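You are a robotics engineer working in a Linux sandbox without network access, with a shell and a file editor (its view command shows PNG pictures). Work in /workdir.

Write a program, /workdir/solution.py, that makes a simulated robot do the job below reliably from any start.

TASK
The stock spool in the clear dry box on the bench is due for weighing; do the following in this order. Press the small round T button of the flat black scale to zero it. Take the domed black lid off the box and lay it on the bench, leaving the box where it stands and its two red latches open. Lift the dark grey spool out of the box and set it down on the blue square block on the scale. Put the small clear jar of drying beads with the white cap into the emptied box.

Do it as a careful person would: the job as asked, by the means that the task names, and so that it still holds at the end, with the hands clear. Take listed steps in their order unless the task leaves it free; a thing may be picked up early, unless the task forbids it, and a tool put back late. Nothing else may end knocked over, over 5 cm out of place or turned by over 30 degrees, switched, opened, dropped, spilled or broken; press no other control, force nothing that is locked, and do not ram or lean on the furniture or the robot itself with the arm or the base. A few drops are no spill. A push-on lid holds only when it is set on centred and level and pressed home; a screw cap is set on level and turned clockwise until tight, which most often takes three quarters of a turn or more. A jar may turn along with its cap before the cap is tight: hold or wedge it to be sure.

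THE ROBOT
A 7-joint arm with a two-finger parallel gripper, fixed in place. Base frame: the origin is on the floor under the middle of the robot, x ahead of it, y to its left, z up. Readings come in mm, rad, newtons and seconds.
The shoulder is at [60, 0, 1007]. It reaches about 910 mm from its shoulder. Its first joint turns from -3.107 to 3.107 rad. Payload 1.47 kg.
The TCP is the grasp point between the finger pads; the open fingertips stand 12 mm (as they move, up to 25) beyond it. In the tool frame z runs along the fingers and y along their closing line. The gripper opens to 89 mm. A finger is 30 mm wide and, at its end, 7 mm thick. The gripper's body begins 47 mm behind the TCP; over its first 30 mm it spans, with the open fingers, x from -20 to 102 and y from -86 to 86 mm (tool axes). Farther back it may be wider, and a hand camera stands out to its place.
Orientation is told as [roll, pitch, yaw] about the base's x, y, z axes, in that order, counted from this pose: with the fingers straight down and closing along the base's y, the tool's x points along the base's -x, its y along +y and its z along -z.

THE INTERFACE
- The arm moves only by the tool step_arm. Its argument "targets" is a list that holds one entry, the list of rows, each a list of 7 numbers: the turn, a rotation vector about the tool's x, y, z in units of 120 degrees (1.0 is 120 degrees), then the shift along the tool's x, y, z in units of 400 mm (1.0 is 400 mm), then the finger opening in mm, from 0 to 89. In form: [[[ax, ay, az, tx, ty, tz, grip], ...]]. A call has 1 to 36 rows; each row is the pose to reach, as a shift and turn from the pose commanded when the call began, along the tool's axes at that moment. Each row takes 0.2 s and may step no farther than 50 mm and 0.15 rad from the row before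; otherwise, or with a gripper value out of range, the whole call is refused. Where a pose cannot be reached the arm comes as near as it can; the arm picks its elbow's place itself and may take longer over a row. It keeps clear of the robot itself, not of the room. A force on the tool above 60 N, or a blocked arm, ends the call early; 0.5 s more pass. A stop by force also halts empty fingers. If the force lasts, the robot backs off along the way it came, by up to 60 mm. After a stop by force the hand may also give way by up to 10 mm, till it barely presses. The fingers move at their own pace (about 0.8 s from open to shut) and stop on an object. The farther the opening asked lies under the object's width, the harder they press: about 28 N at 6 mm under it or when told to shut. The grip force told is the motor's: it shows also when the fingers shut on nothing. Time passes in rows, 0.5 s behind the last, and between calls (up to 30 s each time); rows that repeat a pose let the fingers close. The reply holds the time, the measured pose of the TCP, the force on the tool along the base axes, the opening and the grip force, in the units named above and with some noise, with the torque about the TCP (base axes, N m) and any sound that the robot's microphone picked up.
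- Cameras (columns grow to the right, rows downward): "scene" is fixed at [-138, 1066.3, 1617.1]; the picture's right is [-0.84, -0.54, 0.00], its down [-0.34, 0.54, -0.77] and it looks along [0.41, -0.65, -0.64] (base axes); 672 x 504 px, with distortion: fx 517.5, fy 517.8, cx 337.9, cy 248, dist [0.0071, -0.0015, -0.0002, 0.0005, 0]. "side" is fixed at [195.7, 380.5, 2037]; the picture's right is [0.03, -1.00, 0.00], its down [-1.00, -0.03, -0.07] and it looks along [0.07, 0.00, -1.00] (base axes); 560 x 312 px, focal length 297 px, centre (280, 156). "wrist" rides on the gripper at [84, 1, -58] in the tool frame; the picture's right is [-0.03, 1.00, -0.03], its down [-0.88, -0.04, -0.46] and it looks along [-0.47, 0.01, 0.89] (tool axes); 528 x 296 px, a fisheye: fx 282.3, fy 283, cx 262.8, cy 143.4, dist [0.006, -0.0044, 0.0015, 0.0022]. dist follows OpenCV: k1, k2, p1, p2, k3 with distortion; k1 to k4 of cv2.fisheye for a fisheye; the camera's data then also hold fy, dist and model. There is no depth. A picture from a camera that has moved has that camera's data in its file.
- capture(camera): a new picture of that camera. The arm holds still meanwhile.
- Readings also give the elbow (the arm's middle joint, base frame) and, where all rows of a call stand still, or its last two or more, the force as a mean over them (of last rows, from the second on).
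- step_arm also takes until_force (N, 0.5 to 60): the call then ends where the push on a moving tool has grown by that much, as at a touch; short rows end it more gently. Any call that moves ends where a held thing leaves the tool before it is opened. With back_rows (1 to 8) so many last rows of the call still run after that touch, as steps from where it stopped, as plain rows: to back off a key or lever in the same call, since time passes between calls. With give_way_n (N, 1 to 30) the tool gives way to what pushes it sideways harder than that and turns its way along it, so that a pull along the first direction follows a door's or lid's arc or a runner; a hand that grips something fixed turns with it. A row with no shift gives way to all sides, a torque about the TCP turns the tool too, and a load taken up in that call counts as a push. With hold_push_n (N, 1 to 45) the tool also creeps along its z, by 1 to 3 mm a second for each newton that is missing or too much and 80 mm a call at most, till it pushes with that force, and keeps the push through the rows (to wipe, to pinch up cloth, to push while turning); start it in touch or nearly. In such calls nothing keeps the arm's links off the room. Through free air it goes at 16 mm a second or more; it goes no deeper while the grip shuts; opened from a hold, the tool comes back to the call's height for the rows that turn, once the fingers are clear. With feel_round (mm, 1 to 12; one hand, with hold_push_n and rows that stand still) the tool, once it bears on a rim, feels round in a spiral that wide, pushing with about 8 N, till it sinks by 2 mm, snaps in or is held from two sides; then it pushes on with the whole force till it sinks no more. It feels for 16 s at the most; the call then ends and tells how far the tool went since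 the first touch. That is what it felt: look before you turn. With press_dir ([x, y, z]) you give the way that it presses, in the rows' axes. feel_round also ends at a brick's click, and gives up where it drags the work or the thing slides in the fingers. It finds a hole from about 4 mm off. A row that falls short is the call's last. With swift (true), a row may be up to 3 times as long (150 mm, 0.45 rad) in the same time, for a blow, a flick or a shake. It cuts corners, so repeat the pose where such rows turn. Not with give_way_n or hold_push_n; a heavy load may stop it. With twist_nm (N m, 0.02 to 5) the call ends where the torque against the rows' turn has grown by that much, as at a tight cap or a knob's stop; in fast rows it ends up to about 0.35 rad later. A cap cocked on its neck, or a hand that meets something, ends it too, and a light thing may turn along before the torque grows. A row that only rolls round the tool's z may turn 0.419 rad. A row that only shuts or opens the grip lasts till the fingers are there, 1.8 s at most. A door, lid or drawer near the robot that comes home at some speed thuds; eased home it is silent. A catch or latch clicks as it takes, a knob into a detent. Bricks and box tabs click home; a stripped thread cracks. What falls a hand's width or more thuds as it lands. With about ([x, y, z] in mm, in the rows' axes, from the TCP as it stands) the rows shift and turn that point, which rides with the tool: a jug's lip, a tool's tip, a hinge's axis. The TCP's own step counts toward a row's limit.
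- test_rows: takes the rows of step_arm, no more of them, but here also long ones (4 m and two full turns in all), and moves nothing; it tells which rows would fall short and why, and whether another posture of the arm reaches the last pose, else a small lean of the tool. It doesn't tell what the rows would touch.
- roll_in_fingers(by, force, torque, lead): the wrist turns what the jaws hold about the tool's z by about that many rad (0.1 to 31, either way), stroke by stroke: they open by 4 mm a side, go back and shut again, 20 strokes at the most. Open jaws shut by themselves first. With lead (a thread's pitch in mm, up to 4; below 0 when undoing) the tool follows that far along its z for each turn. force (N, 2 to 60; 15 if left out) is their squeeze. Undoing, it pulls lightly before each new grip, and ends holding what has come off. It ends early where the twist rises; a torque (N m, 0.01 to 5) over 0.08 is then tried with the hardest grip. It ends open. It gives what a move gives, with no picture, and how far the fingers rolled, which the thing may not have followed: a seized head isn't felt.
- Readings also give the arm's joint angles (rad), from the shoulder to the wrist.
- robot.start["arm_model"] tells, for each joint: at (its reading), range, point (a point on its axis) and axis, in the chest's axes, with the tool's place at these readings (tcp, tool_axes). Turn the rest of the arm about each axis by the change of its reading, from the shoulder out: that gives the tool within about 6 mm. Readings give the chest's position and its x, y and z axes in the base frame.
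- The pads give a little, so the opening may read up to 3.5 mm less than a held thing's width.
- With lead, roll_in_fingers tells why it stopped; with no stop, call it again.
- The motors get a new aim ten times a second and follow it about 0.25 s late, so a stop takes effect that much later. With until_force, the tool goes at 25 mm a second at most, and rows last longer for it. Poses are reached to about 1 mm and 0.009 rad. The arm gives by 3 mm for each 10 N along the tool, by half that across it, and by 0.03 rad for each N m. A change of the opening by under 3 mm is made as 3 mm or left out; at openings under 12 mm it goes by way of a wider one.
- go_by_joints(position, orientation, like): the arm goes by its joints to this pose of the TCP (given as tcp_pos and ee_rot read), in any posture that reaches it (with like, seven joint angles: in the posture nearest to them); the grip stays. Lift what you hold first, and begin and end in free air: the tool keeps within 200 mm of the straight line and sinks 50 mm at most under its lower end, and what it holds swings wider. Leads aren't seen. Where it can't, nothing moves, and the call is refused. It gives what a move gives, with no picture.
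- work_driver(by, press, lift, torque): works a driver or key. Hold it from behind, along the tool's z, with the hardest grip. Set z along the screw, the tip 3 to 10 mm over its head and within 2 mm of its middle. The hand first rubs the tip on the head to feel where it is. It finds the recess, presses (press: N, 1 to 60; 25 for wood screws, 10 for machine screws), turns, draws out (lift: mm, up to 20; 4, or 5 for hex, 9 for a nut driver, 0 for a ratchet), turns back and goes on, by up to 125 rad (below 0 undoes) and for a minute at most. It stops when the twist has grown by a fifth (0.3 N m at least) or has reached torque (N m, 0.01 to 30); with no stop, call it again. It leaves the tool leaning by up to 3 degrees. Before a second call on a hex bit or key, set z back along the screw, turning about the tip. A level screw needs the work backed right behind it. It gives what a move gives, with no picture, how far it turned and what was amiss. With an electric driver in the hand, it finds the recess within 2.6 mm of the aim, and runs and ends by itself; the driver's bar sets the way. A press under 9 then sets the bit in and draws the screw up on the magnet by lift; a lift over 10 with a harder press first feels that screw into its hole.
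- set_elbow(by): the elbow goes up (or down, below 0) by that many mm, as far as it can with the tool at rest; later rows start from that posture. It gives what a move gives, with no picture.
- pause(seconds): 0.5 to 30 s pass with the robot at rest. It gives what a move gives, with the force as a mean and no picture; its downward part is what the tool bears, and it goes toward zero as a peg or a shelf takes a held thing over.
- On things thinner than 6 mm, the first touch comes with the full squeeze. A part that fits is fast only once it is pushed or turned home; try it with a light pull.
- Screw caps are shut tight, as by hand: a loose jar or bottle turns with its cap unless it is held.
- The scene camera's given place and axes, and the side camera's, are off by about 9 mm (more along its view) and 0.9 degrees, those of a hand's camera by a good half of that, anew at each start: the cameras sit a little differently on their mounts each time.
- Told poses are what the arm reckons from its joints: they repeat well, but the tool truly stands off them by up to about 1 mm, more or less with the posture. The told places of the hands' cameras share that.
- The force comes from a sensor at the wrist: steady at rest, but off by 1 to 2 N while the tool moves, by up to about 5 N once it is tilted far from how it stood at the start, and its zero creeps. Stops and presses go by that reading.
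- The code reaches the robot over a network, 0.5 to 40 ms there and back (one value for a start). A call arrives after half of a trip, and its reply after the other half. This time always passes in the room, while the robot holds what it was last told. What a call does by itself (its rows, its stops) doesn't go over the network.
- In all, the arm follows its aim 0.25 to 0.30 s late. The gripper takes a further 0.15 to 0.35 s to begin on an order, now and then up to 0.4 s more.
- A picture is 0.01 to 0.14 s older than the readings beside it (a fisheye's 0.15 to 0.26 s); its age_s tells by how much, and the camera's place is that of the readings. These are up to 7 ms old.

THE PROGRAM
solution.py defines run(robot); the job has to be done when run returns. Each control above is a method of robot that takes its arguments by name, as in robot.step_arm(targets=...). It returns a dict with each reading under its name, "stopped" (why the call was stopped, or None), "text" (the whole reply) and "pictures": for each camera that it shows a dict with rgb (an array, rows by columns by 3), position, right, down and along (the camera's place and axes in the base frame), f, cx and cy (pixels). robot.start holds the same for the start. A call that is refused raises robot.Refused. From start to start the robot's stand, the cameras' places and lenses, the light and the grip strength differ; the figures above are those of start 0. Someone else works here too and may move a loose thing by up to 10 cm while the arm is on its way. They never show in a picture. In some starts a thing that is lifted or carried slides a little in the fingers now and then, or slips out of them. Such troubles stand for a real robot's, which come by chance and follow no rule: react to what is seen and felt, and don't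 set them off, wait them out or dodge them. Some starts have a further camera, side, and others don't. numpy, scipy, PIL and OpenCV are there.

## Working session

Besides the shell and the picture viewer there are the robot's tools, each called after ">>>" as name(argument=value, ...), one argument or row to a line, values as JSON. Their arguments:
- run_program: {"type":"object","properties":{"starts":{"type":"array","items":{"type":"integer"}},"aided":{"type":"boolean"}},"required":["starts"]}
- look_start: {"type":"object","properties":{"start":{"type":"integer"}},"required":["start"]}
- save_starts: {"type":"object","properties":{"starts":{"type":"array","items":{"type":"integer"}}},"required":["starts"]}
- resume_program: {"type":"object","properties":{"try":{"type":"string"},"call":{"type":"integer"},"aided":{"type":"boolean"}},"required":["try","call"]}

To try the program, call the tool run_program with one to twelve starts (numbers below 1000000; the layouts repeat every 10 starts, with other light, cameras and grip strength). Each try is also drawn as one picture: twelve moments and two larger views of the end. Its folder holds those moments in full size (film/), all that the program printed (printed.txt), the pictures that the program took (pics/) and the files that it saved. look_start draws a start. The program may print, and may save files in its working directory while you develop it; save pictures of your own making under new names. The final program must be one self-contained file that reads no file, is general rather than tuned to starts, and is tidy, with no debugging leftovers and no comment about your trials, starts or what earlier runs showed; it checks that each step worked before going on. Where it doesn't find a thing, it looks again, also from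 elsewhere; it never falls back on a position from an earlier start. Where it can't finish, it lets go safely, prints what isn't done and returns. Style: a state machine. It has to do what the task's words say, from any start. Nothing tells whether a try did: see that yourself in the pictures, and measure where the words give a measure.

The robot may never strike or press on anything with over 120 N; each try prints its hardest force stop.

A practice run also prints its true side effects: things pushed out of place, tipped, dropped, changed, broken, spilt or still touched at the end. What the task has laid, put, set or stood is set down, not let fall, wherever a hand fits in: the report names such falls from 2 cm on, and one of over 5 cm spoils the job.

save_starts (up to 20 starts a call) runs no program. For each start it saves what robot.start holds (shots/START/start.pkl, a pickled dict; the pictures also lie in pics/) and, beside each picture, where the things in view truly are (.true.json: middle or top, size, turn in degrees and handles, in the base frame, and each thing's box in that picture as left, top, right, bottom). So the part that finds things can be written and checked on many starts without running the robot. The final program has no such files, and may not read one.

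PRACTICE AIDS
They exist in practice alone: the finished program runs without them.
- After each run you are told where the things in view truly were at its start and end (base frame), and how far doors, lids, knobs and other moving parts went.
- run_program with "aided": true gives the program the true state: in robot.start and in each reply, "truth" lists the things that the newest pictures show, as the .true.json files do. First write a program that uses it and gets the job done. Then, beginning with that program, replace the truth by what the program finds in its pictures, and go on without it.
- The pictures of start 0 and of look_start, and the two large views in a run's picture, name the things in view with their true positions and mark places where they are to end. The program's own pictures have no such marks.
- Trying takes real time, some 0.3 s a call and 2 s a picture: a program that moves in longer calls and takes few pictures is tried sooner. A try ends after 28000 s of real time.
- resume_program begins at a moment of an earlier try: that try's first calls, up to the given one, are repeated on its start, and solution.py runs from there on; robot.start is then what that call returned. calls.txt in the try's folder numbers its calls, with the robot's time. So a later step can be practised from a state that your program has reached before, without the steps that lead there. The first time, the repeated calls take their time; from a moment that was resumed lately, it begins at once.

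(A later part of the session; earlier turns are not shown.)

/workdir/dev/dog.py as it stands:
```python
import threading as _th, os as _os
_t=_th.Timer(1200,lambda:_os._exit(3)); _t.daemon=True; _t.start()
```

>>> run_program(
  starts=[0,1,2,3,4,5,6,7,8,9],
  aided=true,
)

```text
start 0: the program ran to its end; ended at 188 s after 119 calls; force stops 0; side effects: none; picture: runs/020_start0/film.png
truly, at the start (base frame, mm): kitchen scale tare button middle [568.0, 154.0, 872.0], slid to -0.0 (shut 0.0, open 2.0); rear dry box middle [242.0, 579.0, 940.0], turned -41.0 degrees; filament spool middle [242.0, 579.0, 961.0], turned 49.0 degrees; weighing riser top [599.0, 290.0, 901.0], turned -63.0 degrees; desiccant jar middle [21.0, 705.0, 917.0], turned -41.0 degrees; rear dry box lid middle [242.0, 579.0, 1056.0], turned -41.0 degrees; rear dry box right latch middle [302.0, 527.0, 1033.0], turned to 60.0 degrees (shut 0.0, open 60.0); rear dry box left latch middle [182.0, 631.0, 1033.0], turned to 60.0 degrees (shut 0.0, open 60.0); jar lid middle [21.0, 705.0, 977.0], turned -41.0 degrees
truly, at the end (base frame, mm): kitchen scale tare button middle [568.0, 154.0, 872.0], slid to -0.0 (shut 0.0, open 2.0); rear dry box middle [241.0, 576.0, 940.0], turned -41.0 degrees; filament spool middle [596.0, 287.0, 1001.0], turned 49.0 degrees; weighing riser top [599.0, 290.0, 901.0], turned -63.0 degrees; desiccant jar middle [21.0, 705.0, 917.0], turned -41.0 degrees; rear dry box top [241.0, 576.0, 863.0], turned -41.0 degrees; weighing riser middle [599.0, 290.0, 886.0], turned -59.0 degrees; kitchen scale middle [583.0, 255.0, 862.0], turned -41.0 degrees; rear dry box right latch middle [300.0, 524.0, 1033.0], turned to 60.0 degrees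 (shut 0.0, open 60.0); rear dry box lid middle [408.0, 421.0, 882.0], turned -41.0 degrees
truly, parts that move: kitchen scale tare button slides from 0 (shut) to 2 (open) mm: -0 at the start, -0 to 1.2 on the way, -0 at the end; rear dry box right latch turns from 0 (shut) to 60 (open) degrees: 60 at the start, 60 to 60 on the way, 60 at the end; rear dry box left latch turns from 0 (shut) to 60 (open) degrees: 60 at the start, 60 to 60 on the way, 60 at the end; tool drawer slides from 0 (shut) to 380 (open) mm: 36.1 at the start, 36.1 to 36.1 on the way, 36.1 at the end; dryer heat dial turns from -50 (shut) to 50 (open) degrees: -50 at the start, -50 to -50 on the way, -50 at the end; dryer start key slides from 0 (shut) to 2 (open) mm: -0 at the start, -0 to -0 on the way, -0 at the end
TROUBLE set_spool Slipped('injected')

start 1: the program ran to its end; ended at 232 s after 149 calls; force stops 0; side effects: drybox3 was pushed out of place; spool drybox3 was dropped, not set down; drybox3 was moved or tipped; filament spool was let fall 27 cm into its place; picture: runs/020_start1/film.png
truly, at the start (base frame, mm): kitchen scale tare button middle [545.0, 60.0, 867.0], slid to -0.0 (shut 0.0, open 2.0); rear dry box middle [304.0, 538.0, 935.0], turned -52.0 degrees; filament spool middle [304.0, 538.0, 956.0], turned 39.0 degrees; weighing riser top [604.0, 148.0, 896.0], turned -42.0 degrees; desiccant jar middle [110.0, 703.0, 912.0], turned -52.0 degrees; rear dry box right latch middle [353.0, 475.0, 1028.0], turned to 60.0 degrees (shut 0.0, open 60.0); rear dry box lid middle [304.0, 538.0, 1051.0], turned -52.0 degrees
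truly, at the end (base frame, mm): kitchen scale tare button middle [545.0, 60.0, 867.0], slid to -0.0 (shut 0.0, open 2.0); rear dry box middle [203.0, 665.0, 935.0], turned -44.0 degrees; filament spool middle [350.0, 481.0, 881.0], turned 163.0 degrees; weighing riser top [604.0, 148.0, 896.0], turned -42.0 degrees; desiccant jar middle [110.0, 703.0, 912.0], turned -52.0 degrees; rear dry box top [203.0, 665.0, 858.0], turned -44.0 degrees; rear dry box right latch middle [260.0, 610.0, 1028.0], turned to 60.0 degrees (shut 0.0, open 60.0); rear dry box left latch middle [146.0, 720.0, 1028.0], turned to 60.0 degrees (shut 0.0, open 60.0); jar lid middle [110.0, 703.0, 972.0], turned -52.0 degrees; printed clip middle [509.0, 526.0, 856.0], turned 111.0 degrees; rear dry box lid middle [449.0, 335.0, 877.0], turned -56.0 degrees; sanding block middle [520.0, 639.0, 863.0], turned -14.0 degrees; nail brush middle [441.0, 767.0, 865.0], turned -75.0 degrees; sponge middle [313.0, 817.0, 864.0]
truly, parts that move: kitchen scale tare button slides from 0 (shut) to 2 (open) mm: -0 at the start, -0 to 1.9 on the way, -0 at the end; rear dry box right latch turns from 0 (shut) to 60 (open) degrees: 60 at the start, 60 to 60 on the way, 60 at the end; rear dry box left latch turns from 0 (shut) to 60 (open) degrees: 60 at the start, 60 to 60 on the way, 60 at the end; dryer start key slides from 0 (shut) to 2 (open) mm: -0 at the start, -0 to -0 on the way, -0 at the end; tool drawer slides from 0 (shut) to 380 (open) mm: 27.5 at the start, 27.5 to 27.5 on the way, 27.5 at the end; spares drawer slides from 0 (shut) to 380 (open) mm: 0 at the start, 0 to 0 on the way, 0 at the end; dryer heat dial turns from -50 (shut) to 50 (open) degrees: -50 at the start, -50 to -50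 on the way, -50 at the end
Not done: setting the spool on the block, putting the jar into the box (the spool has fallen over).
TROUBLE lay_lid Slipped('it slipped out of the fingers') | TROUBLE set_spool Slipped('injected') | TROUBLE find_spool Trouble('the spool has fallen over') | TROUBLE find_spool Trouble('the spool has fallen over') | TROUBLE find_spool Trouble('the spool has fallen over')

start 2: the program ran to its end; ended at 384 s after 266 calls; force stops 0; side effects: riser was pushed out of place; spool drybox3 was dropped, not set down; filament spool was let fall 26 cm into its place; picture: runs/020_start2/film.png
truly, at the start (base frame, mm): kitchen scale tare button middle [589.0, 100.0, 874.0], slid to -0.0 (shut 0.0, open 2.0); rear dry box middle [319.0, 562.0, 942.0], turned -48.0 degrees; filament spool middle [319.0, 562.0, 962.0], turned 42.0 degrees; weighing riser top [643.0, 222.0, 902.0], turned 15.0 degrees; desiccant jar middle [115.0, 716.0, 919.0], turned -48.0 degrees; rear dry box right latch middle [372.0, 503.0, 1035.0], turned to 60.0 degrees (shut 0.0, open 60.0)
truly, at the end (base frame, mm): kitchen scale tare button middle [589.0, 100.0, 874.0], slid to -0.0 (shut 0.0, open 2.0); rear dry box middle [318.0, 563.0, 942.0], turned -49.0 degrees; filament spool middle [523.0, 307.0, 899.0], turned 118.0 degrees; weighing riser top [673.0, 189.0, 902.0], turned 47.0 degrees; desiccant jar middle [115.0, 716.0, 919.0], turned -48.0 degrees; rear dry box top [318.0, 563.0, 865.0], turned -49.0 degrees; rear dry box right latch middle [370.0, 504.0, 1035.0], turned to 60.0 degrees (shut 0.0, open 60.0); rear dry box left latch middle [266.0, 623.0, 1035.0], turned to 60.0 degrees (shut 0.0, open 60.0); rear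 dry box lid middle [341.0, 447.0, 883.0], turned -49.0 degrees; jar lid middle [115.0, 716.0, 979.0], turned -48.0 degrees; printed clip middle [521.0, 606.0, 863.0], turned 163.0 degrees
truly, parts that move: kitchen scale tare button slides from 0 (shut) to 2 (open) mm: -0 at the start, -0 to 0.6 on the way, -0 at the end; rear dry box right latch turns from 0 (shut) to 60 (open) degrees: 60 at the start, 60 to 60 on the way, 60 at the end; rear dry box left latch turns from 0 (shut) to 60 (open) degrees: 60 at the start, 60 to 60 on the way, 60 at the end; tool drawer slides from 0 (shut) to 380 (open) mm: 0 at the start, 0 to 0 on the way, 0 at the end; spares drawer slides from 0 (shut) to 380 (open) mm: 0 at the start, 0 to 0 on the way, 0 at the end; dryer heat dial turns from -50 (shut) to 50 (open) degrees: -50 at the start, -50 to -50 on the way, -50 at the end
Not done: setting the spool on the block, putting the jar into the box (the spool was not found).
TROUBLE set_spool Slipped('injected') | TROUBLE find_spool Trouble('the spool was not found') | TROUBLE find_spool Trouble('the spool was not found') | TROUBLE find_spool Trouble('the spool was not found')

start 3: the program ran to its end; ended at 347 s after 229 calls; force stops 0; side effects: spool drybox3 on the floor; picture: runs/020_start3/film.png
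truly, at the start (base frame, mm): kitchen scale tare button middle [598.0, 102.0, 866.0], slid to -0.0 (shut 0.0, open 2.0); rear dry box middle [304.0, 549.0, 934.0], turned -45.0 degrees; filament spool middle [304.0, 549.0, 954.0], turned 45.0 degrees; weighing riser top [642.0, 230.0, 894.0], turned 98.0 degrees; desiccant jar middle [92.0, 691.0, 911.0], turned -45.0 degrees
truly, at the end (base frame, mm): kitchen scale tare button middle [598.0, 102.0, 866.0], slid to -0.0 (shut 0.0, open 2.0); rear dry box middle [293.0, 524.0, 934.0], turned -43.0 degrees; filament spool middle [616.0, -1449.0, 30.0], turned -48.0 degrees; weighing riser top [654.0, 235.0, 894.0], turned 100.0 degrees; desiccant jar middle [92.0, 691.0, 911.0], turned -45.0 degrees; rear dry box top [293.0, 524.0, 857.0], turned -43.0 degrees; weighing riser middle [654.0, 235.0, 880.0], turned 104.0 degrees; kitchen scale middle [621.0, 201.0, 856.0], turned -45.0 degrees; spare build sheet middle [881.0, 326.0, 847.0], turned -43.0 degrees; green parts bin middle [1073.0, 199.0, 909.0], turned -45.0 degrees
truly, parts that move: kitchen scale tare button slides from 0 (shut) to 2 (open) mm: -0 at the start, -0 to 1.1 on the way, -0 at the end; rear dry box right latch turns from 0 (shut) to 60 (open) degrees: 60 at the start, 59.7 to 60 on the way, 59.7 at the end; rear dry box left latch turns from 0 (shut) to 60 (open) degrees: 60 at the start, 60 to 60 on the way, 60 at the end; tool drawer slides from 0 (shut) to 380 (open) mm: 0 at the start, 0 to 0 on the way, 0 at the end; spares drawer slides from 0 (shut) to 380 (open) mm: 65.1 at the start, 65.1 to 65.1 on the way, 65.1 at the end; dryer heat dial turns from -50 (shut) to 50 (open) degrees: -50 at the start, -50 to -50 on the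 way, -50 at the end
Not done: setting the spool on the block, putting the jar into the box (the spool was not found).
TROUBLE set_spool Slipped('injected') | TROUBLE find_spool Trouble('the spool was not found') | TROUBLE find_spool Trouble('the spool was not found')

start 4: the program ran to its end; ended at 208 s after 140 calls; force stops 0; side effects: drybox3 latch a was changed; spool drybox3 was dropped, not set down; filament spool was let fall 21 cm into its place; picture: runs/020_start4/film.png
truly, at the start (base frame, mm): kitchen scale tare button middle [581.0, 161.0, 860.0], slid to -0.0 (shut 0.0, open 2.0); rear dry box middle [302.0, 619.0, 928.0], turned -47.0 degrees; filament spool middle [302.0, 619.0, 949.0], turned 43.0 degrees; weighing riser top [628.0, 286.0, 889.0], turned 112.0 degrees; desiccant jar middle [96.0, 768.0, 905.0], turned -47.0 degrees; rear dry box right latch middle [356.0, 560.0, 1021.0], turned to 60.0 degrees (shut 0.0, open 60.0); rear dry box lid middle [302.0, 619.0, 1044.0], turned -47.0 degrees; rear dry box left latch middle [248.0, 677.0, 1021.0], turned to 60.0 degrees (shut 0.0, open 60.0)
truly, at the end (base frame, mm): kitchen scale tare button middle [581.0, 161.0, 860.0], slid to -0.0 (shut 0.0, open 2.0); rear dry box middle [302.0, 618.0, 928.0], turned -47.0 degrees; filament spool middle [378.0, 532.0, 941.0], turned 43.0 degrees; weighing riser top [628.0, 286.0, 889.0], turned 112.0 degrees; desiccant jar middle [96.0, 768.0, 905.0], turned -47.0 degrees; rear dry box top [302.0, 618.0, 851.0], turned -47.0 degrees; rear dry box right latch middle [351.0, 566.0, 1030.0], turned to 31.8 degrees (shut 0.0, open 60.0); rear dry box left latch middle [248.0, 677.0, 1021.0], turned to 59.9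 degrees (shut 0.0, open 60.0); rear dry box lid middle [444.0, 440.0, 870.0], turned -47.0 degrees; printed clip middle [487.0, 588.0, 849.0], turned -171.0 degrees; sanding block middle [498.0, 744.0, 856.0], turned -34.0 degrees; job card middle [620.0, 527.0, 852.0], turned -42.0 degrees; pad of job cards middle [621.0, 532.0, 846.0], turned -44.0 degrees; jar lid middle [96.0, 768.0, 965.0], turned -47.0 degrees; nail brush middle [381.0, 827.0, 858.0], turned -139.0 degrees; rubber stamp middle [678.0, 638.0, 880.0], turned 5.0 degrees
truly, parts that move: kitchen scale tare button slides from 0 (shut) to 2 (open) mm: -0 at the start, -0 to 0.9 on the way, -0 at the end; rear dry box right latch turns from 0 (shut) to 60 (open) degrees: 60 at the start, 29.1 to 60 on the way, 31.8 at the end; rear dry box left latch turns from 0 (shut) to 60 (open) degrees: 60 at the start, 59.8 to 60 on the way, 59.9 at the end; tool drawer slides from 0 (shut) to 380 (open) mm: 67 at the start, 67 to 67 on the way, 67 at the end; dryer heat dial turns from -50 (shut) to 50 (open) degrees: -50 at the start, -50 to -50 on the way, -50 at the end
Not done: setting the spool on the block, putting the jar into the box (the fingers met something on their way in).
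TROUBLE set_spool Slipped('injected') | TROUBLE grip_spool Trouble('the fingers met something on their way in') | TROUBLE grip_spool Trouble('the fingers met something on their way in') | TROUBLE grip_spool Trouble('the fingers met something on their way in')

start 5: the program ran to its end; ended at 235 s after 149 calls; force stops 0; side effects: drybox3 was pushed out of place; spool drybox3 was dropped, not set down; drybox3 was moved or tipped; picture: runs/020_start5/film.png
truly, at the start (base frame, mm): kitchen scale tare button middle [629.0, 50.0, 864.0], slid to -0.0 (shut 0.0, open 2.0); rear dry box middle [366.0, 516.0, 932.0], turned -49.0 degrees; filament spool middle [366.0, 516.0, 953.0], turned 41.0 degrees; weighing riser top [679.0, 180.0, 893.0], turned -48.0 degrees; desiccant jar middle [164.0, 672.0, 909.0], turned -49.0 degrees; rear dry box top [366.0, 516.0, 855.0], turned -49.0 degrees; rear dry box lid middle [366.0, 516.0, 1048.0], turned -49.0 degrees; rear dry box right latch middle [418.0, 456.0, 1025.0], turned to 60.0 degrees (shut 0.0, open 60.0); rear dry box left latch middle [314.0, 576.0, 1025.0], turned to 60.0 degrees (shut 0.0, open 60.0)
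truly, at the end (base frame, mm): kitchen scale tare button middle [630.0, 50.0, 864.0], slid to -0.0 (shut 0.0, open 2.0); rear dry box middle [262.0, 610.0, 932.0], turned -15.0 degrees; filament spool middle [415.0, 566.0, 878.0], turned -14.0 degrees; weighing riser top [679.0, 180.0, 893.0], turned -47.0 degrees; desiccant jar middle [164.0, 672.0, 909.0], turned -49.0 degrees; rear dry box top [262.0, 610.0, 855.0], turned -15.0 degrees; rear dry box left latch middle [185.0, 631.0, 1025.0], turned to 60.0 degrees (shut 0.0, open 60.0); rear dry box right latch middle [339.0, 590.0, 1025.0], turned to 60.0 degrees (shut 0.0, open 60.0); jar lid middle [164.0, 672.0, 969.0], turned -49.0 degrees; sponge middle [324.0, 794.0, 862.0]; nail brush middle [434.0, 778.0, 862.0], turned -85.0 degrees; sanding block middle [543.0, 677.0, 860.0], turned -16.0 degrees
truly, parts that move: kitchen scale tare button slides from 0 (shut) to 2 (open) mm: -0 at the start, -0 to 0.3 on the way, -0 at the end; rear dry box right latch turns from 0 (shut) to 60 (open) degrees: 60 at the start, 60 to 60 on the way, 60 at the end; rear dry box left latch turns from 0 (shut) to 60 (open) degrees: 60 at the start, 60 to 60 on the way, 60 at the end; tool drawer slides from 0 (shut) to 380 (open) mm: 0 at the start, 0 to 0 on the way, 0 at the end; spares drawer slides from 0 (shut) to 380 (open) mm: 0 at the start, 0 to 0 on the way, 0 at the end
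Not done: setting the spool on the block, putting the jar into the box (the spool has fallen over).
TROUBLE set_spool Slipped('injected') | TROUBLE find_spool Trouble('the spool has fallen over') | TROUBLE find_spool Trouble('the spool has fallen over') | TROUBLE find_spool Trouble('the spool has fallen over')

start 6: the program ran to its end; ended at 197 s after 127 calls; force stops 0; side effects: riser was pushed out of place; spool drybox3 was dropped, not set down; picture: runs/020_start6/film.png
truly, at the start (base frame, mm): kitchen scale tare button middle [640.0, 185.0, 874.0], slid to -0.0 (shut 0.0, open 2.0); rear dry box middle [318.0, 613.0, 942.0], turned -42.0 degrees; filament spool middle [318.0, 613.0, 963.0], turned 49.0 degrees; weighing riser top [683.0, 307.0, 903.0], turned 90.0 degrees; desiccant jar middle [98.0, 742.0, 919.0], turned -42.0 degrees; rear dry box right latch middle [377.0, 560.0, 1035.0], turned to 60.0 degrees (shut 0.0, open 60.0); rear dry box lid middle [318.0, 613.0, 1058.0], turned -42.0 degrees; rear dry box left latch middle [259.0, 666.0, 1035.0], turned to 60.0 degrees (shut 0.0, open 60.0)
truly, at the end (base frame, mm): kitchen scale tare button middle [640.0, 185.0, 874.0], slid to -0.0 (shut 0.0, open 2.0); rear dry box middle [318.0, 613.0, 942.0], turned -42.0 degrees; filament spool middle [810.0, 267.0, 901.0], turned 153.0 degrees; weighing riser top [897.0, -55.0, 885.0], turned 60.0 degrees; desiccant jar middle [98.0, 742.0, 919.0], turned -42.0 degrees; rear dry box top [318.0, 613.0, 865.0], turned -42.0 degrees; kitchen scale middle [657.0, 286.0, 864.0], turned -42.0 degrees; spare build sheet middle [908.0, 427.0, 856.0], turned -40.0 degrees; weighing riser middle [897.0, -55.0, 870.0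], turned 64.0 degrees
truly, parts that move: kitchen scale tare button slides from 0 (shut) to 2 (open) mm: -0 at the start, -0 to 1.2 on the way, -0 at the end; rear dry box right latch turns from 0 (shut) to 60 (open) degrees: 60 at the start, 60 to 60 on the way, 60 at the end; rear dry box left latch turns from 0 (shut) to 60 (open) degrees: 60 at the start, 60 to 60 on the way, 60 at the end; tool drawer slides from 0 (shut) to 380 (open) mm: 0 at the start, 0 to 0 on the way, 0 at the end; spares drawer slides from 0 (shut) to 380 (open) mm: 0 at the start, 0 to 0 on the way, 0 at the end; dryer heat dial turns from -50 (shut) to 50 (open) degrees: -50 at the start, -50 to -50 on the way, -50 at the end
Not done: setting the spool on the block, putting the jar into the box (the spool has fallen over).
TROUBLE set_spool Slipped('injected') | TROUBLE find_spool Trouble('the spool has fallen over') | TROUBLE find_spool Trouble('the spool has fallen over') | TROUBLE find_spool Trouble('the spool has fallen over')

start 7: the program ran to its end; ended at 192 s after 135 calls; force stops 0; side effects: drybox3 tipped; drybox3 was pushed out of place; spool drybox3 was dropped, not set down; drybox3 was moved or tipped; picture: runs/020_start7/film.png
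truly, at the start (base frame, mm): kitchen scale tare button middle [635.0, 170.0, 875.0], slid to -0.0 (shut 0.0, open 2.0); rear dry box middle [305.0, 592.0, 943.0], turned -41.0 degrees; filament spool middle [305.0, 592.0, 963.0], turned 50.0 degrees; weighing riser top [652.0, 300.0, 903.0], turned -144.0 degrees; desiccant jar middle [83.0, 717.0, 920.0], turned -41.0 degrees; rear dry box top [305.0, 592.0, 866.0], turned -41.0 degrees; rear dry box lid middle [305.0, 592.0, 1059.0], turned -41.0 degrees; rear dry box left latch middle [245.0, 644.0, 1036.0], turned to 60.0 degrees (shut 0.0, open 60.0); rear dry box right latch middle [365.0, 540.0, 1036.0], turned to 60.0 degrees (shut 0.0, open 60.0); jar lid middle [83.0, 717.0, 980.0], turned -41.0 degrees
truly, at the end (base frame, mm): kitchen scale tare button middle [635.0, 170.0, 875.0], slid to -0.0 (shut 0.0, open 2.0); rear dry box middle [237.0, 661.0, 912.0], turned -45.0 degrees; filament spool middle [-168.0, 794.0, 889.0], turned -92.0 degrees; weighing riser top [652.0, 300.0, 903.0], turned -144.0 degrees; desiccant jar middle [-655.0, 591.0, 70.0], turned 74.0 degrees; rear dry box top [291.0, 607.0, 901.0], turned -45.0 degrees; rear dry box right latch middle [179.0, 720.0, 1003.0], turned to 55.5 degrees (shut 0.0, open 60.0); rear dry box left latch middle [157.0, 742.0, 869.0], turned to 0.1 degrees (shut 0.0, open 60.0)
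truly, parts that move: kitchen scale tare button slides from 0 (shut) to 2 (open) mm: -0 at the start, -0 to 1.6 on the way, -0 at the end; rear dry box left latch turns from 0 (shut) to 60 (open) degrees: 60 at the start, 0.1 to 60 on the way, 0.1 at the end; rear dry box right latch turns from 0 (shut) to 60 (open) degrees: 60 at the start, 55.5 to 60 on the way, 55.5 at the end; tool drawer slides from 0 (shut) to 380 (open) mm: 0 at the start, 0 to 0 on the way, 0 at the end; spares drawer slides from 0 (shut) to 380 (open) mm: 0 at the start, 0 to 0 on the way, 0 at the end; dryer heat dial turns from -50 (shut) to 50 (open) degrees: -50 at the start, -50 to -50 on the way, -50 at the end
Not done: setting the spool on the block, putting the jar into the box (the spool has fallen over).
TROUBLE set_spool Slipped('injected') | TROUBLE find_spool Trouble('the spool has fallen over') | TROUBLE find_spool Trouble('the spool has fallen over') | TROUBLE find_spool Trouble('the spool has fallen over')

start 8: the program ran to its end; ended at 195 s after 125 calls; force stops 0; side effects: drybox3 tipped; drybox3 was pushed out of place; spool drybox3 was dropped, not set down; drybox3 was moved or tipped; filament spool was let fall 22 cm into its place; picture: runs/020_start8/film.png
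truly, at the start (base frame, mm): kitchen scale tare button middle [546.0, 225.0, 879.0], slid to -0.0 (shut 0.0, open 2.0); rear dry box middle [208.0, 640.0, 946.0], turned -39.0 degrees; filament spool middle [208.0, 640.0, 967.0], turned 51.0 degrees; weighing riser top [563.0, 347.0, 907.0], turned -94.0 degrees; desiccant jar middle [-17.0, 761.0, 923.0], turned -39.0 degrees; rear dry box top [208.0, 640.0, 869.0], turned -39.0 degrees
truly, at the end (base frame, mm): kitchen scale tare button middle [546.0, 225.0, 879.0], slid to -0.0 (shut 0.0, open 2.0); rear dry box middle [93.0, 739.0, 916.0], turned -40.0 degrees; filament spool middle [260.0, 616.0, 892.0], turned -41.0 degrees; weighing riser top [563.0, 347.0, 907.0], turned -94.0 degrees; desiccant jar middle [-54.0, 779.0, 923.0], turned -43.0 degrees; rear dry box top [151.0, 689.0, 905.0], turned -40.0 degrees; rear dry box right latch middle [28.0, 794.0, 1005.0], turned to 50.2 degrees (shut 0.0, open 60.0); rear dry box lid middle [378.0, 486.0, 888.0], turned -40.0 degrees; jar lid middle [-54.0, 779.0, 983.0], turned -43.0 degrees; printed clip middle [407.0, 697.0, 867.0], turned 169.0 degrees; sanding block middle [348.0, 803.0, 874.0], turned 25.0 degrees; rear dry box left latch middle [6.0, 812.0, 873.0], turned to 0.1 degrees (shut 0.0, open 60.0)
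truly, parts that move: kitchen scale tare button slides from 0 (shut) to 2 (open) mm: -0 at the start, -0 to 0.8 on the way, -0 at the end; rear dry box right latch turns from 0 (shut) to 60 (open) degrees: 60 at the start, 50.2 to 60 on the way, 50.2 at the end; rear dry box left latch turns from 0 (shut) to 60 (open) degrees: 60 at the start, 0.1 to 60 on the way, 0.1 at the end; tool drawer slides from 0 (shut) to 380 (open) mm: 43.9 at the start, 43.9 to 43.9 on the way, 43.9 at the end; spares drawer slides from 0 (shut) to 380 (open) mm: 0 at the start, 0 to 0 on the way, 0 at the end; dryer heat dial turns from -50 (shut) to 50 (open) degrees: -50 at the start, -50 to -50 on the way, -50 at the end
Not done: setting the spool on the block, putting the jar into the box (the spool has fallen over).
TROUBLE set_spool Slipped('injected') | TROUBLE find_spool Trouble('the spool has fallen over') | TROUBLE find_spool Trouble('the spool has fallen over') | TROUBLE find_spool Trouble('the spool has fallen over')

start 9: the program ran to its end; ended at 388 s after 264 calls; force stops 0; side effects: riser was pushed out of place; spool drybox3 was dropped, not set down; picture: runs/020_start9/film.png
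truly, at the start (base frame, mm): kitchen scale tare button middle [591.0, 130.0, 867.0], slid to -0.0 (shut 0.0, open 2.0); rear dry box middle [330.0, 598.0, 935.0], turned -49.0 degrees; filament spool middle [330.0, 598.0, 956.0], turned 41.0 degrees; weighing riser top [642.0, 254.0, 895.0], turned -91.0 degrees; desiccant jar middle [129.0, 755.0, 912.0], turned -49.0 degrees; rear dry box right latch middle [382.0, 538.0, 1028.0], turned to 60.0 degrees (shut 0.0, open 60.0); rear dry box lid middle [330.0, 598.0, 1051.0], turned -49.0 degrees; rear dry box left latch middle [278.0, 658.0, 1028.0], turned to 60.0 degrees (shut 0.0, open 60.0)
truly, at the end (base frame, mm): kitchen scale tare button middle [589.0, 129.0, 867.0], slid to -0.0 (shut 0.0, open 2.0); rear dry box middle [330.0, 598.0, 935.0], turned -49.0 degrees; filament spool middle [876.0, 336.0, 882.0], turned -165.0 degrees; weighing riser top [797.0, 46.0, 877.0], turned 66.0 degrees; desiccant jar middle [129.0, 755.0, 912.0], turned -49.0 degrees; rear dry box top [330.0, 598.0, 858.0], turned -49.0 degrees; rear dry box right latch middle [382.0, 538.0, 1028.0], turned to 60.0 degrees (shut 0.0, open 60.0); rear dry box lid middle [432.0, 403.0, 876.0], turned -58.0 degrees; rear dry box left latch middle [278.0, 658.0, 1028.0], turned to 60.0 degrees (shut 0.0, open 60.0); job card middle [651.0, 496.0, 858.0], turned -45.0 degrees; printed clip middle [521.0, 574.0, 856.0], turned 180.0 degrees; pad of job cards middle [645.0, 499.0, 853.0], turned -46.0 degrees; kitchen scale middle [620.0, 226.0, 857.0], turned -50.0 degrees; rubber stamp middle [681.0, 615.0, 887.0], turned -20.0 degrees; sanding block middle [519.0, 678.0, 863.0], turned -18.0 degrees
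truly, parts that move: kitchen scale tare button slides from 0 (shut) to 2 (open) mm: -0 at the start, -0 to 0.9 on the way, -0 at the end; rear dry box right latch turns from 0 (shut) to 60 (open) degrees: 60 at the start, 60 to 60 on the way, 60 at the end; rear dry box left latch turns from 0 (shut) to 60 (open) degrees: 60 at the start, 60 to 60 on the way, 60 at the end; tool drawer slides from 0 (shut) to 380 (open) mm: 41.1 at the start, 41.1 to 41.1 on the way, 41.1 at the end; spares drawer slides from 0 (shut) to 380 (open) mm: 0 at the start, 0 to 0 on the way, 0 at the end; dryer heat dial turns from -50 (shut) to 50 (open) degrees: -50 at the start, -50 to -50 on the way, -50 at the end; dryer start key slides from 0 (shut) to 2 (open) mm: -0 at the start, -0 to -0 on the way, -0 at the end
Not done: setting the spool on the block, putting the jar into the box (the spool was not found).
TROUBLE set_spool Slipped('injected') | TROUBLE find_spool Trouble('the spool was not found') | TROUBLE find_spool Trouble('the spool was not found') | TROUBLE find_spool Trouble('the spool was not found')
```

```bash
cd /workdir && cat mk.sh && wc -l src/* && cat src/1_head.py src/2_vision.py
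```

```text
#!/bin/bash
cd /workdir
if [ "$1" = final ]; then cat src/*.py > solution.py; else cat dev/dog.py src/*.py dev/wrap.py $1 > solution.py; fi
python3 -m py_compile solution.py && wc -l solution.py
  103 src/1_head.py
  279 src/2_vision.py
  206 src/3_things.py
  152 src/4_arm.py
  561 src/5_job.py
 1301 total
"""Zero the scale, open the dry box, put its spool on the scale and the jar of beads in the box.

Everything is found with the hand camera.  Lengths are in mm, angles in rad, forces in N.
"""
import itertools
import math
from collections import Counter, namedtuple
from contextlib import suppress
from enum import Enum, auto

import cv2
import numpy as np
from scipy.optimize import least_squares
from scipy.spatial.transform import Rotation

# ------------------------------------------------------------------ geometry

UP = np.array([0.0, 0.0, 1.0])
DEG = math.pi / 180
norm = np.linalg.norm


def unit(v):
    return v / (norm(v, axis=-1, keepdims=True) + 1e-12)


def flat(v):
    return v * np.array([1.0, 1.0, 0.0])


def at_height(p, z):
    return np.array([p[0], p[1], z])


def heading(v):
    return math.atan2(v[1], v[0])


def toward(angle):
    return np.array([math.cos(angle), math.sin(angle), 0.0])


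def wrap(angle):
    return (angle + math.pi) % (2 * math.pi) - math.pi


def turn(vector):
    return Rotation.from_rotvec(vector).as_matrix()


def turn_of(matrix):
    return Rotation.from_matrix(matrix).as_rotvec()


def swing(a, b):
    """The shortest rotation that takes direction a to direction b."""
    axis = np.cross(a, b)
    return turn(unit(axis) * math.atan2(norm(axis), a @ b))


def hand(azimuth, lean=0.0):
    """Tool axes with the camera's side toward azimuth and the fingers leaning out that way."""
    return turn(UP * azimuth) @ turn([0, -lean, 0]) @ np.diag([1.0, -1.0, -1.0])


class Pose(namedtuple("Pose", "p R")):
    """Origin and axes of a thing or of the tool."""

    @classmethod
    def level(cls, p, yaw=0.0):
        return cls(np.array(p, float), turn(UP * yaw))

    def place(self, points):
        return np.asarray(points, float) @ self.R.T + self.p

    def local(self, points):
        return (points - self.p) @ self.R

    def times(self, other):
        return Pose(self.place(other.p), self.R @ other.R)

    def inverse(self):
        return Pose(-self.p @ self.R, self.R.T)

    def shifted(self, by):
        return Pose(self.p + by, self.R)

    def spun(self, angle):
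        return Pose(self.p, self.R @ turn(UP * angle))

    @property
    def yaw(self):
        return heading(self.R[:, 0])

    @property
    def tilt(self):
        return math.acos(np.clip(self.R[2, 2], -1, 1))


def fingertip(gap):
    """How far the fingertips stand beyond the TCP at this opening."""
    return math.sqrt(55 ** 2 - (min(gap, 89) / 2 - 9) ** 2) - 30


# ------------------------------------------------------------------ the hand camera

SHADES = {
    "blue": (-1.0, 0.0, 1.0),
    "red": (1.0, -1.4, 0.0),
    "green": (-0.5, 1.0, -0.5),
    "white": (-0.3, 0.0, 1.0),
    "dark": (-0.7, -0.6, 0.6),
    "display": (-0.6, 1.2, 0.0),
    "brass": (0.6, 0.6, -0.9),
    "grey": (0.3, 0.5, 0.2),
}


class View:
    """A picture of the hand camera, with the pose it was taken from."""

    def __init__(self, picture, tool, gap, mount_error):
        u, _, v = np.linalg.svd(np.array([picture[k] for k in ("right", "down", "along")], float).T)
        self.stated = Pose(np.array(picture["position"], float), u @ v)
        self.focal = np.array([picture["f"], picture.get("fy", picture["f"])], float)
        self.centre = np.array([picture["cx"], picture["cy"]], float)
        self.lens = np.r_[np.array(picture["dist"][:4], float)[::-1], 1.0]
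        self.rgb = np.ascontiguousarray(picture["rgb"], np.uint8)
        self.tool, self.gap = tool, gap
        self._shades = {}
        self.correct(mount_error)

    def correct(self, mount_error):
        self.pose = self.stated.times(Pose(mount_error[:3], turn(mount_error[3:])))
        self._clear = None

    def project(self, points):
        q = self.pose.local(points)
        r = np.hypot(q[..., 0], q[..., 1]) + 1e-9
        angle = np.arctan2(r, q[..., 2])
        bent = angle * np.polyval(self.lens, np.minimum(angle, 1.3) ** 2)
        return q[..., :2] * (bent / r)[..., None] * self.focal + self.centre

    def rays(self, pixels):
        m = (np.asarray(pixels, float) - self.centre) / self.focal
        angle = bent = norm(m, axis=-1, keepdims=True)
        for _ in range(6):
            angle = bent / np.polyval(self.lens, angle ** 2)
        return np.concatenate([unit(m) * np.sin(angle), np.cos(angle)], -1) @ self.pose.R.T

    def on_level(self, pixels, z):
        d = self.rays(pixels)
        return self.pose.p + d * (z - self.pose.p[2]) / np.minimum(d[..., 2:], -0.02)

    def shade(self, name):
        """A picture in which things of that colour are bright, whatever the exposure."""
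        if name not in self._shades:
            gain = 140 / max(float(np.percentile(self.rgb[::4, ::4, 1], 70)), 40)
            mixed = self.rgb.astype(np.float32) @ np.float32(SHADES[name]) * np.float32(gain)
            self._shades[name] = cv2.GaussianBlur(mixed, (0, 0), 0.8)
        return self._shades[name]

    def clear(self):
        """Mask of the pixels that are neither at the border nor hidden by a finger."""
        if self._clear is None:
            mask = np.zeros(self.rgb.shape[:2], np.uint8)
            mask[3:-3, 3:-3] = 1
            tip, inner = fingertip(self.gap), self.gap / 2
            sections = ((tip + 3, 13, 10), (tip - 20, 15, 17), (tip - 45, 20, 30), (-50, 24, 70))
            for side in (-1, 1):
                finger = [(x, side * y, z) for z, half, thick in sections
                          for x in (-half, half) for y in (inner - 2, inner + thick)]
                self.paint(mask, self.tool.place(finger), 0)
            self._clear = mask
        return self._clear

    def sees(self, points):
        return sample(self.clear(), self.project(points)) > 0

    def outline(self, points, spacing=3.0):
        """Even samples round the silhouette of a convex solid, as weights on its corners."""
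        d = points - self.pose.p
        q = d @ swing(UP, unit(unit(d).mean(0)))
        q = q[:, :2] / np.maximum(q[:, 2:], 1.0)
        ring = cv2.convexHull(np.float32(q * 1000), returnPoints=False).ravel()
        after = np.roll(ring, -1)
        ends = np.r_[0, np.cumsum(norm(unit(d[after]) - unit(d[ring]), axis=1) + 1e-9)]
        count = int(np.clip(ends[-1] * self.focal[0] / spacing, 16, 160))
        index = np.interp((np.arange(count) + 0.5) / count * ends[-1], ends, np.arange(len(ends)))
        edge = index.astype(int)
        weights = np.zeros((count, len(points)))
        weights[np.arange(count), ring[edge]] = 1 - (index - edge)
        weights[np.arange(count), after[edge]] += index - edge
        return weights

    def paint(self, mask, points, value):
        border = self.project(self.outline(points) @ points)
        cv2.fillPoly(mask, [np.int32(np.round(border))], value)


def sample(image, pixels):
    grid = np.float32(pixels).reshape(len(pixels), -1, 2)
    values = cv2.remap(image, grid, None, cv2.INTER_LINEAR, borderMode=cv2.BORDER_REPLICATE)
    return values.reshape(pixels.shape[:-1] + image.shape[2:])


def crossing(a, pixels_a, b, pixels_b):
    """Where the rays of two views meet, and by how much they miss each other."""
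    ra, rb, base = a.rays(pixels_a), b.rays(pixels_b), b.pose.p - a.pose.p
    c = (ra * rb).sum(-1)
    on_a = a.pose.p + ra * ((ra @ base - c * (rb @ base)) / (1 - c * c + 1e-9))[..., None]
    on_b = b.pose.p + rb * ((c * (ra @ base) - rb @ base) / (1 - c * c + 1e-9))[..., None]
    return (on_a + on_b) / 2, norm(on_a - on_b, axis=-1)


def epipolar_error(a, pixels_a, b, pixels_b):
    ra, rb, base = a.rays(pixels_a), b.rays(pixels_b), unit(b.pose.p - a.pose.p)
    na, nb = np.cross(base, ra), np.cross(base, rb)
    return (na * rb).sum(1) / np.sqrt((na ** 2 + nb ** 2).sum(1)) * a.focal[0]


def match_views(views):
    """The details that each two of these views have in common."""
    sift = cv2.SIFT_create(2000, contrastThreshold=0.015, enable_precise_upscale=True)
    details = []
    for view in views:
        grey = cv2.createCLAHE(2.0, (4, 4)).apply(cv2.cvtColor(view.rgb, cv2.COLOR_RGB2GRAY))
        keys, codes = sift.detectAndCompute(grey, view.clear())
        if len(keys) > 10:
            details.append((view, np.array([k.pt for k in keys]), codes))
    matches = []
    for (a, at_a, codes_a), (b, at_b, codes_b) in itertools.combinations(details, 2):
        pairs = cv2.BFMatcher().knnMatch(codes_a, codes_b, k=2)
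        pairs = [best for best, second in pairs if best.distance < 0.75 * second.distance]
        if len(pairs) < 8 or norm(a.pose.p - b.pose.p) < 40:
            continue
        pa, pb = at_a[[m.queryIdx for m in pairs]], at_b[[m.trainIdx for m in pairs]]
        good = abs(epipolar_error(a, pa, b, pb)) < 8
        if good.sum() >= 8:
            matches.append((a, pa[good], b, pb[good]))
    return matches


def main_level(heights):
    """The height round which most of these heights gather."""
    level = heights[np.argmax([np.sum(abs(heights - h) < 4) for h in heights])]
    for _ in range(20):
        level = np.average(heights, weights=np.exp(-0.5 * ((heights - level) / 1.5) ** 2))
    return level


def rough_bench(matches):
    """Points on the bench, as far as the camera tells them before it is calibrated."""
    points = np.concatenate([np.empty((0, 3))] + [crossing(*m)[0][abs(epipolar_error(*m)) < 3] for m in matches])
    points = points[(norm(flat(points), axis=1) > 380) & (points[:, 2] > 400)]
    return points[abs(points[:, 2] - main_level(points[:, 2])) < 15] if len(points) else points


def calibrate(views, matches):
    """The error of the camera's mount, and points on the bench; the views are corrected."""
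    spread = np.array([4, 4, 8, 0.008, 0.008, 0.008])

    def residuals(x, on_bench):
        for view in views:
            view.correct(x[:6])
        level = [(b.project(a.on_level(pa, x[6])) - pb).ravel() / 1.5 for a, pa, b, pb in on_bench]
        return np.concatenate([epipolar_error(*m) for m in matches] + level + [0.3 * x[:6] / spread])

    def solve(x, loss, on_bench=()):
        x = least_squares(residuals, x, loss=loss, f_scale=0.4, max_nfev=40, args=(on_bench,),
                          x_scale=np.r_[spread, 5][:len(x)]).x
        residuals(x, ())
        return x

    x = solve(solve(np.zeros(6), "soft_l1"), "cauchy")
    heights = [np.where(abs(epipolar_error(*m)) < 0.8, crossing(*m)[0][:, 2], 0) for m in matches]
    level = main_level(np.concatenate([h[h > 400] for h in heights]))
    near = [abs(h - level) < 4 for h in heights]
    on_bench = [(a, pa[n], b, pb[n]) for (a, pa, b, pb), n in zip(matches, near)]
    x = solve(np.r_[x, level], "cauchy", on_bench)
    return x[:6], np.concatenate([a.on_level(pa, x[6]) for a, pa, _, _ in on_bench])


# ------------------------------------------------------------------ fitting shapes to pictures

Part = namedtuple("Part", "points shade layer", defaults=(0,))
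Fit = namedtuple("Fit", "pose score")
Patch = namedtuple("Patch", "p yaw length width")

STANDING = np.array([50, 50, 1e-3, 1e-6, 1e-6, 0.5])
LEVEL = np.array([50, 50, 5, 1e-6, 1e-6, 0.5])
LOOSE = np.array([50, 50, 20, 0.2, 0.2, 0.5])


def visible_outlines(view, shape, pose, covers):
    """For each part: its silhouette in sight (corner weights, pixels, normals), and its full length."""
    clear = view.clear().copy()
    for cover in covers:
        view.paint(clear, cover, 0)
    solids = [pose.place(part.points) for part in shape]
    weights = [view.outline(solid) for solid in solids]
    rings = [view.project(w @ solid) for w, solid in zip(weights, solids)]
    for part, w, ring in zip(shape, weights, rings):
        along = unit(np.roll(ring, -1, 0) - np.roll(ring, 1, 0))
        normal = along[:, ::-1] * [1, -1]
        normal *= np.sign(np.sum(normal * (ring - ring.mean(0))))
        mask = np.ones_like(clear)
        for other, other_ring in zip(shape, rings):
            if other is not part and other.layer >= part.layer:
                cv2.fillPoly(mask, [np.int32(np.round(other_ring))], 0)
        outer = sample(mask, ring + 2 * normal) > 0
        seen = outer & (sample(clear, ring + 2 * normal) > 0)
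        yield part, w[seen], ring[seen], normal[seen], outer.sum()


def edge_offsets(image, pixels, normals, search):
    """How far along each normal the picture falls most steeply, and whether that is a clear edge."""
    steps = np.arange(-search - 1.5, search + 1.6, 0.5)
    profile = sample(image, pixels[:, None] + normals[:, None] * steps[:, None])
    fall, steps = profile[:, :-4] - profile[:, 4:], steps[2:-2]
    best = 1 + np.argmax((fall * (1 - 0.4 * (steps / search) ** 2))[:, 1:-1], axis=1)
    a, b, c = (fall[np.arange(len(best)), best + k] for k in (-1, 0, 1))
    fine = np.clip((c - a) / np.maximum(2 * (2 * b - a - c), 1e-3), -0.5, 0.5)
    return steps[best] + 0.5 * fine, b > max(5.0, 0.2 * np.percentile(b, 75))


def fit(shape, pose, views, freedom=STANDING, search=10.0, covers=(), in_sight=0.6):
    """Moves a shape till its silhouette lies on edges; the score is the share of it that does."""
    start, x, score = pose, np.zeros(6), 0.0
    for span in np.r_[search, np.geomspace(search, 3.0, 5), 3.0]:
        slopes, offsets, scores = [], [], []
        for view in views:
            hits, whole = [], 0
            for part, weights, pixels, normals, length in visible_outlines(view, shape, pose, covers):
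                whole += length
                if not len(pixels):
                    continue
                offset, sharp = edge_offsets(view.shade(part.shade), pixels, normals, span)
                points = pose.place(weights @ part.points)
                pull = np.stack([((view.project(points + 0.1 * e) - pixels) * normals).sum(1) / 0.1
                                 for e in np.eye(3)], 1)
                slopes.append(np.c_[pull, np.cross(points - pose.p, pull)][sharp])
                offsets.append(offset[sharp])
                hits.extend(sharp & (abs(offset) < 1.5))
            scores.append(sum(hits) / max(len(hits), in_sight * whole, 15))
        if not offsets:
            return Fit(pose, 0.0)
        slope, offset, score = np.concatenate(slopes) * freedom, np.concatenate(offsets), np.mean(scores)
        step = np.zeros(6)
        for width in (span, span / 2, span / 4, span / 6):
            trust = 1 / (1 + ((offset - slope @ step) / width) ** 2)
            step = np.linalg.solve(slope.T * trust @ slope + 4 * np.eye(6),
                                   slope.T * trust @ offset - 4 * x / freedom)
        x += step * freedom
        pose = Pose(start.p + x[:3], turn(step[3:] * freedom[3:]) @ pose.R)
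    return Fit(pose, float(score))


def patches(view, shade, levels, z, length, width):
    """Patches of a colour which, lying at height z, have a length and width in these ranges."""
    found = []
    for level in levels:
        mask = np.uint8(view.shade(shade) > level) & view.clear()
        for contour in cv2.findContours(mask, cv2.RETR_LIST, cv2.CHAIN_APPROX_NONE)[0]:
            if cv2.contourArea(contour, True) > -12:
                continue
            points = view.on_level(contour[:, 0], z)
            centre, (a, b), angle = cv2.minAreaRect(np.float32(points[:, :2]))
            patch = Patch(at_height(centre, z), (angle + 90 * (b > a)) * DEG, max(a, b), min(a, b))
            if (length[0] < patch.length < length[1] and width[0] < patch.width < width[1]
                    and all(norm(patch.p - other.p) > 0.1 * patch.width for other in found)):
                found.append(patch)
    return found


def ranked(fits):
    return sorted(fits, key=lambda f: -f.score)


def best_of(fits, least):
    return next((f.pose for f in ranked(fits) if f.score >= least), None)
```

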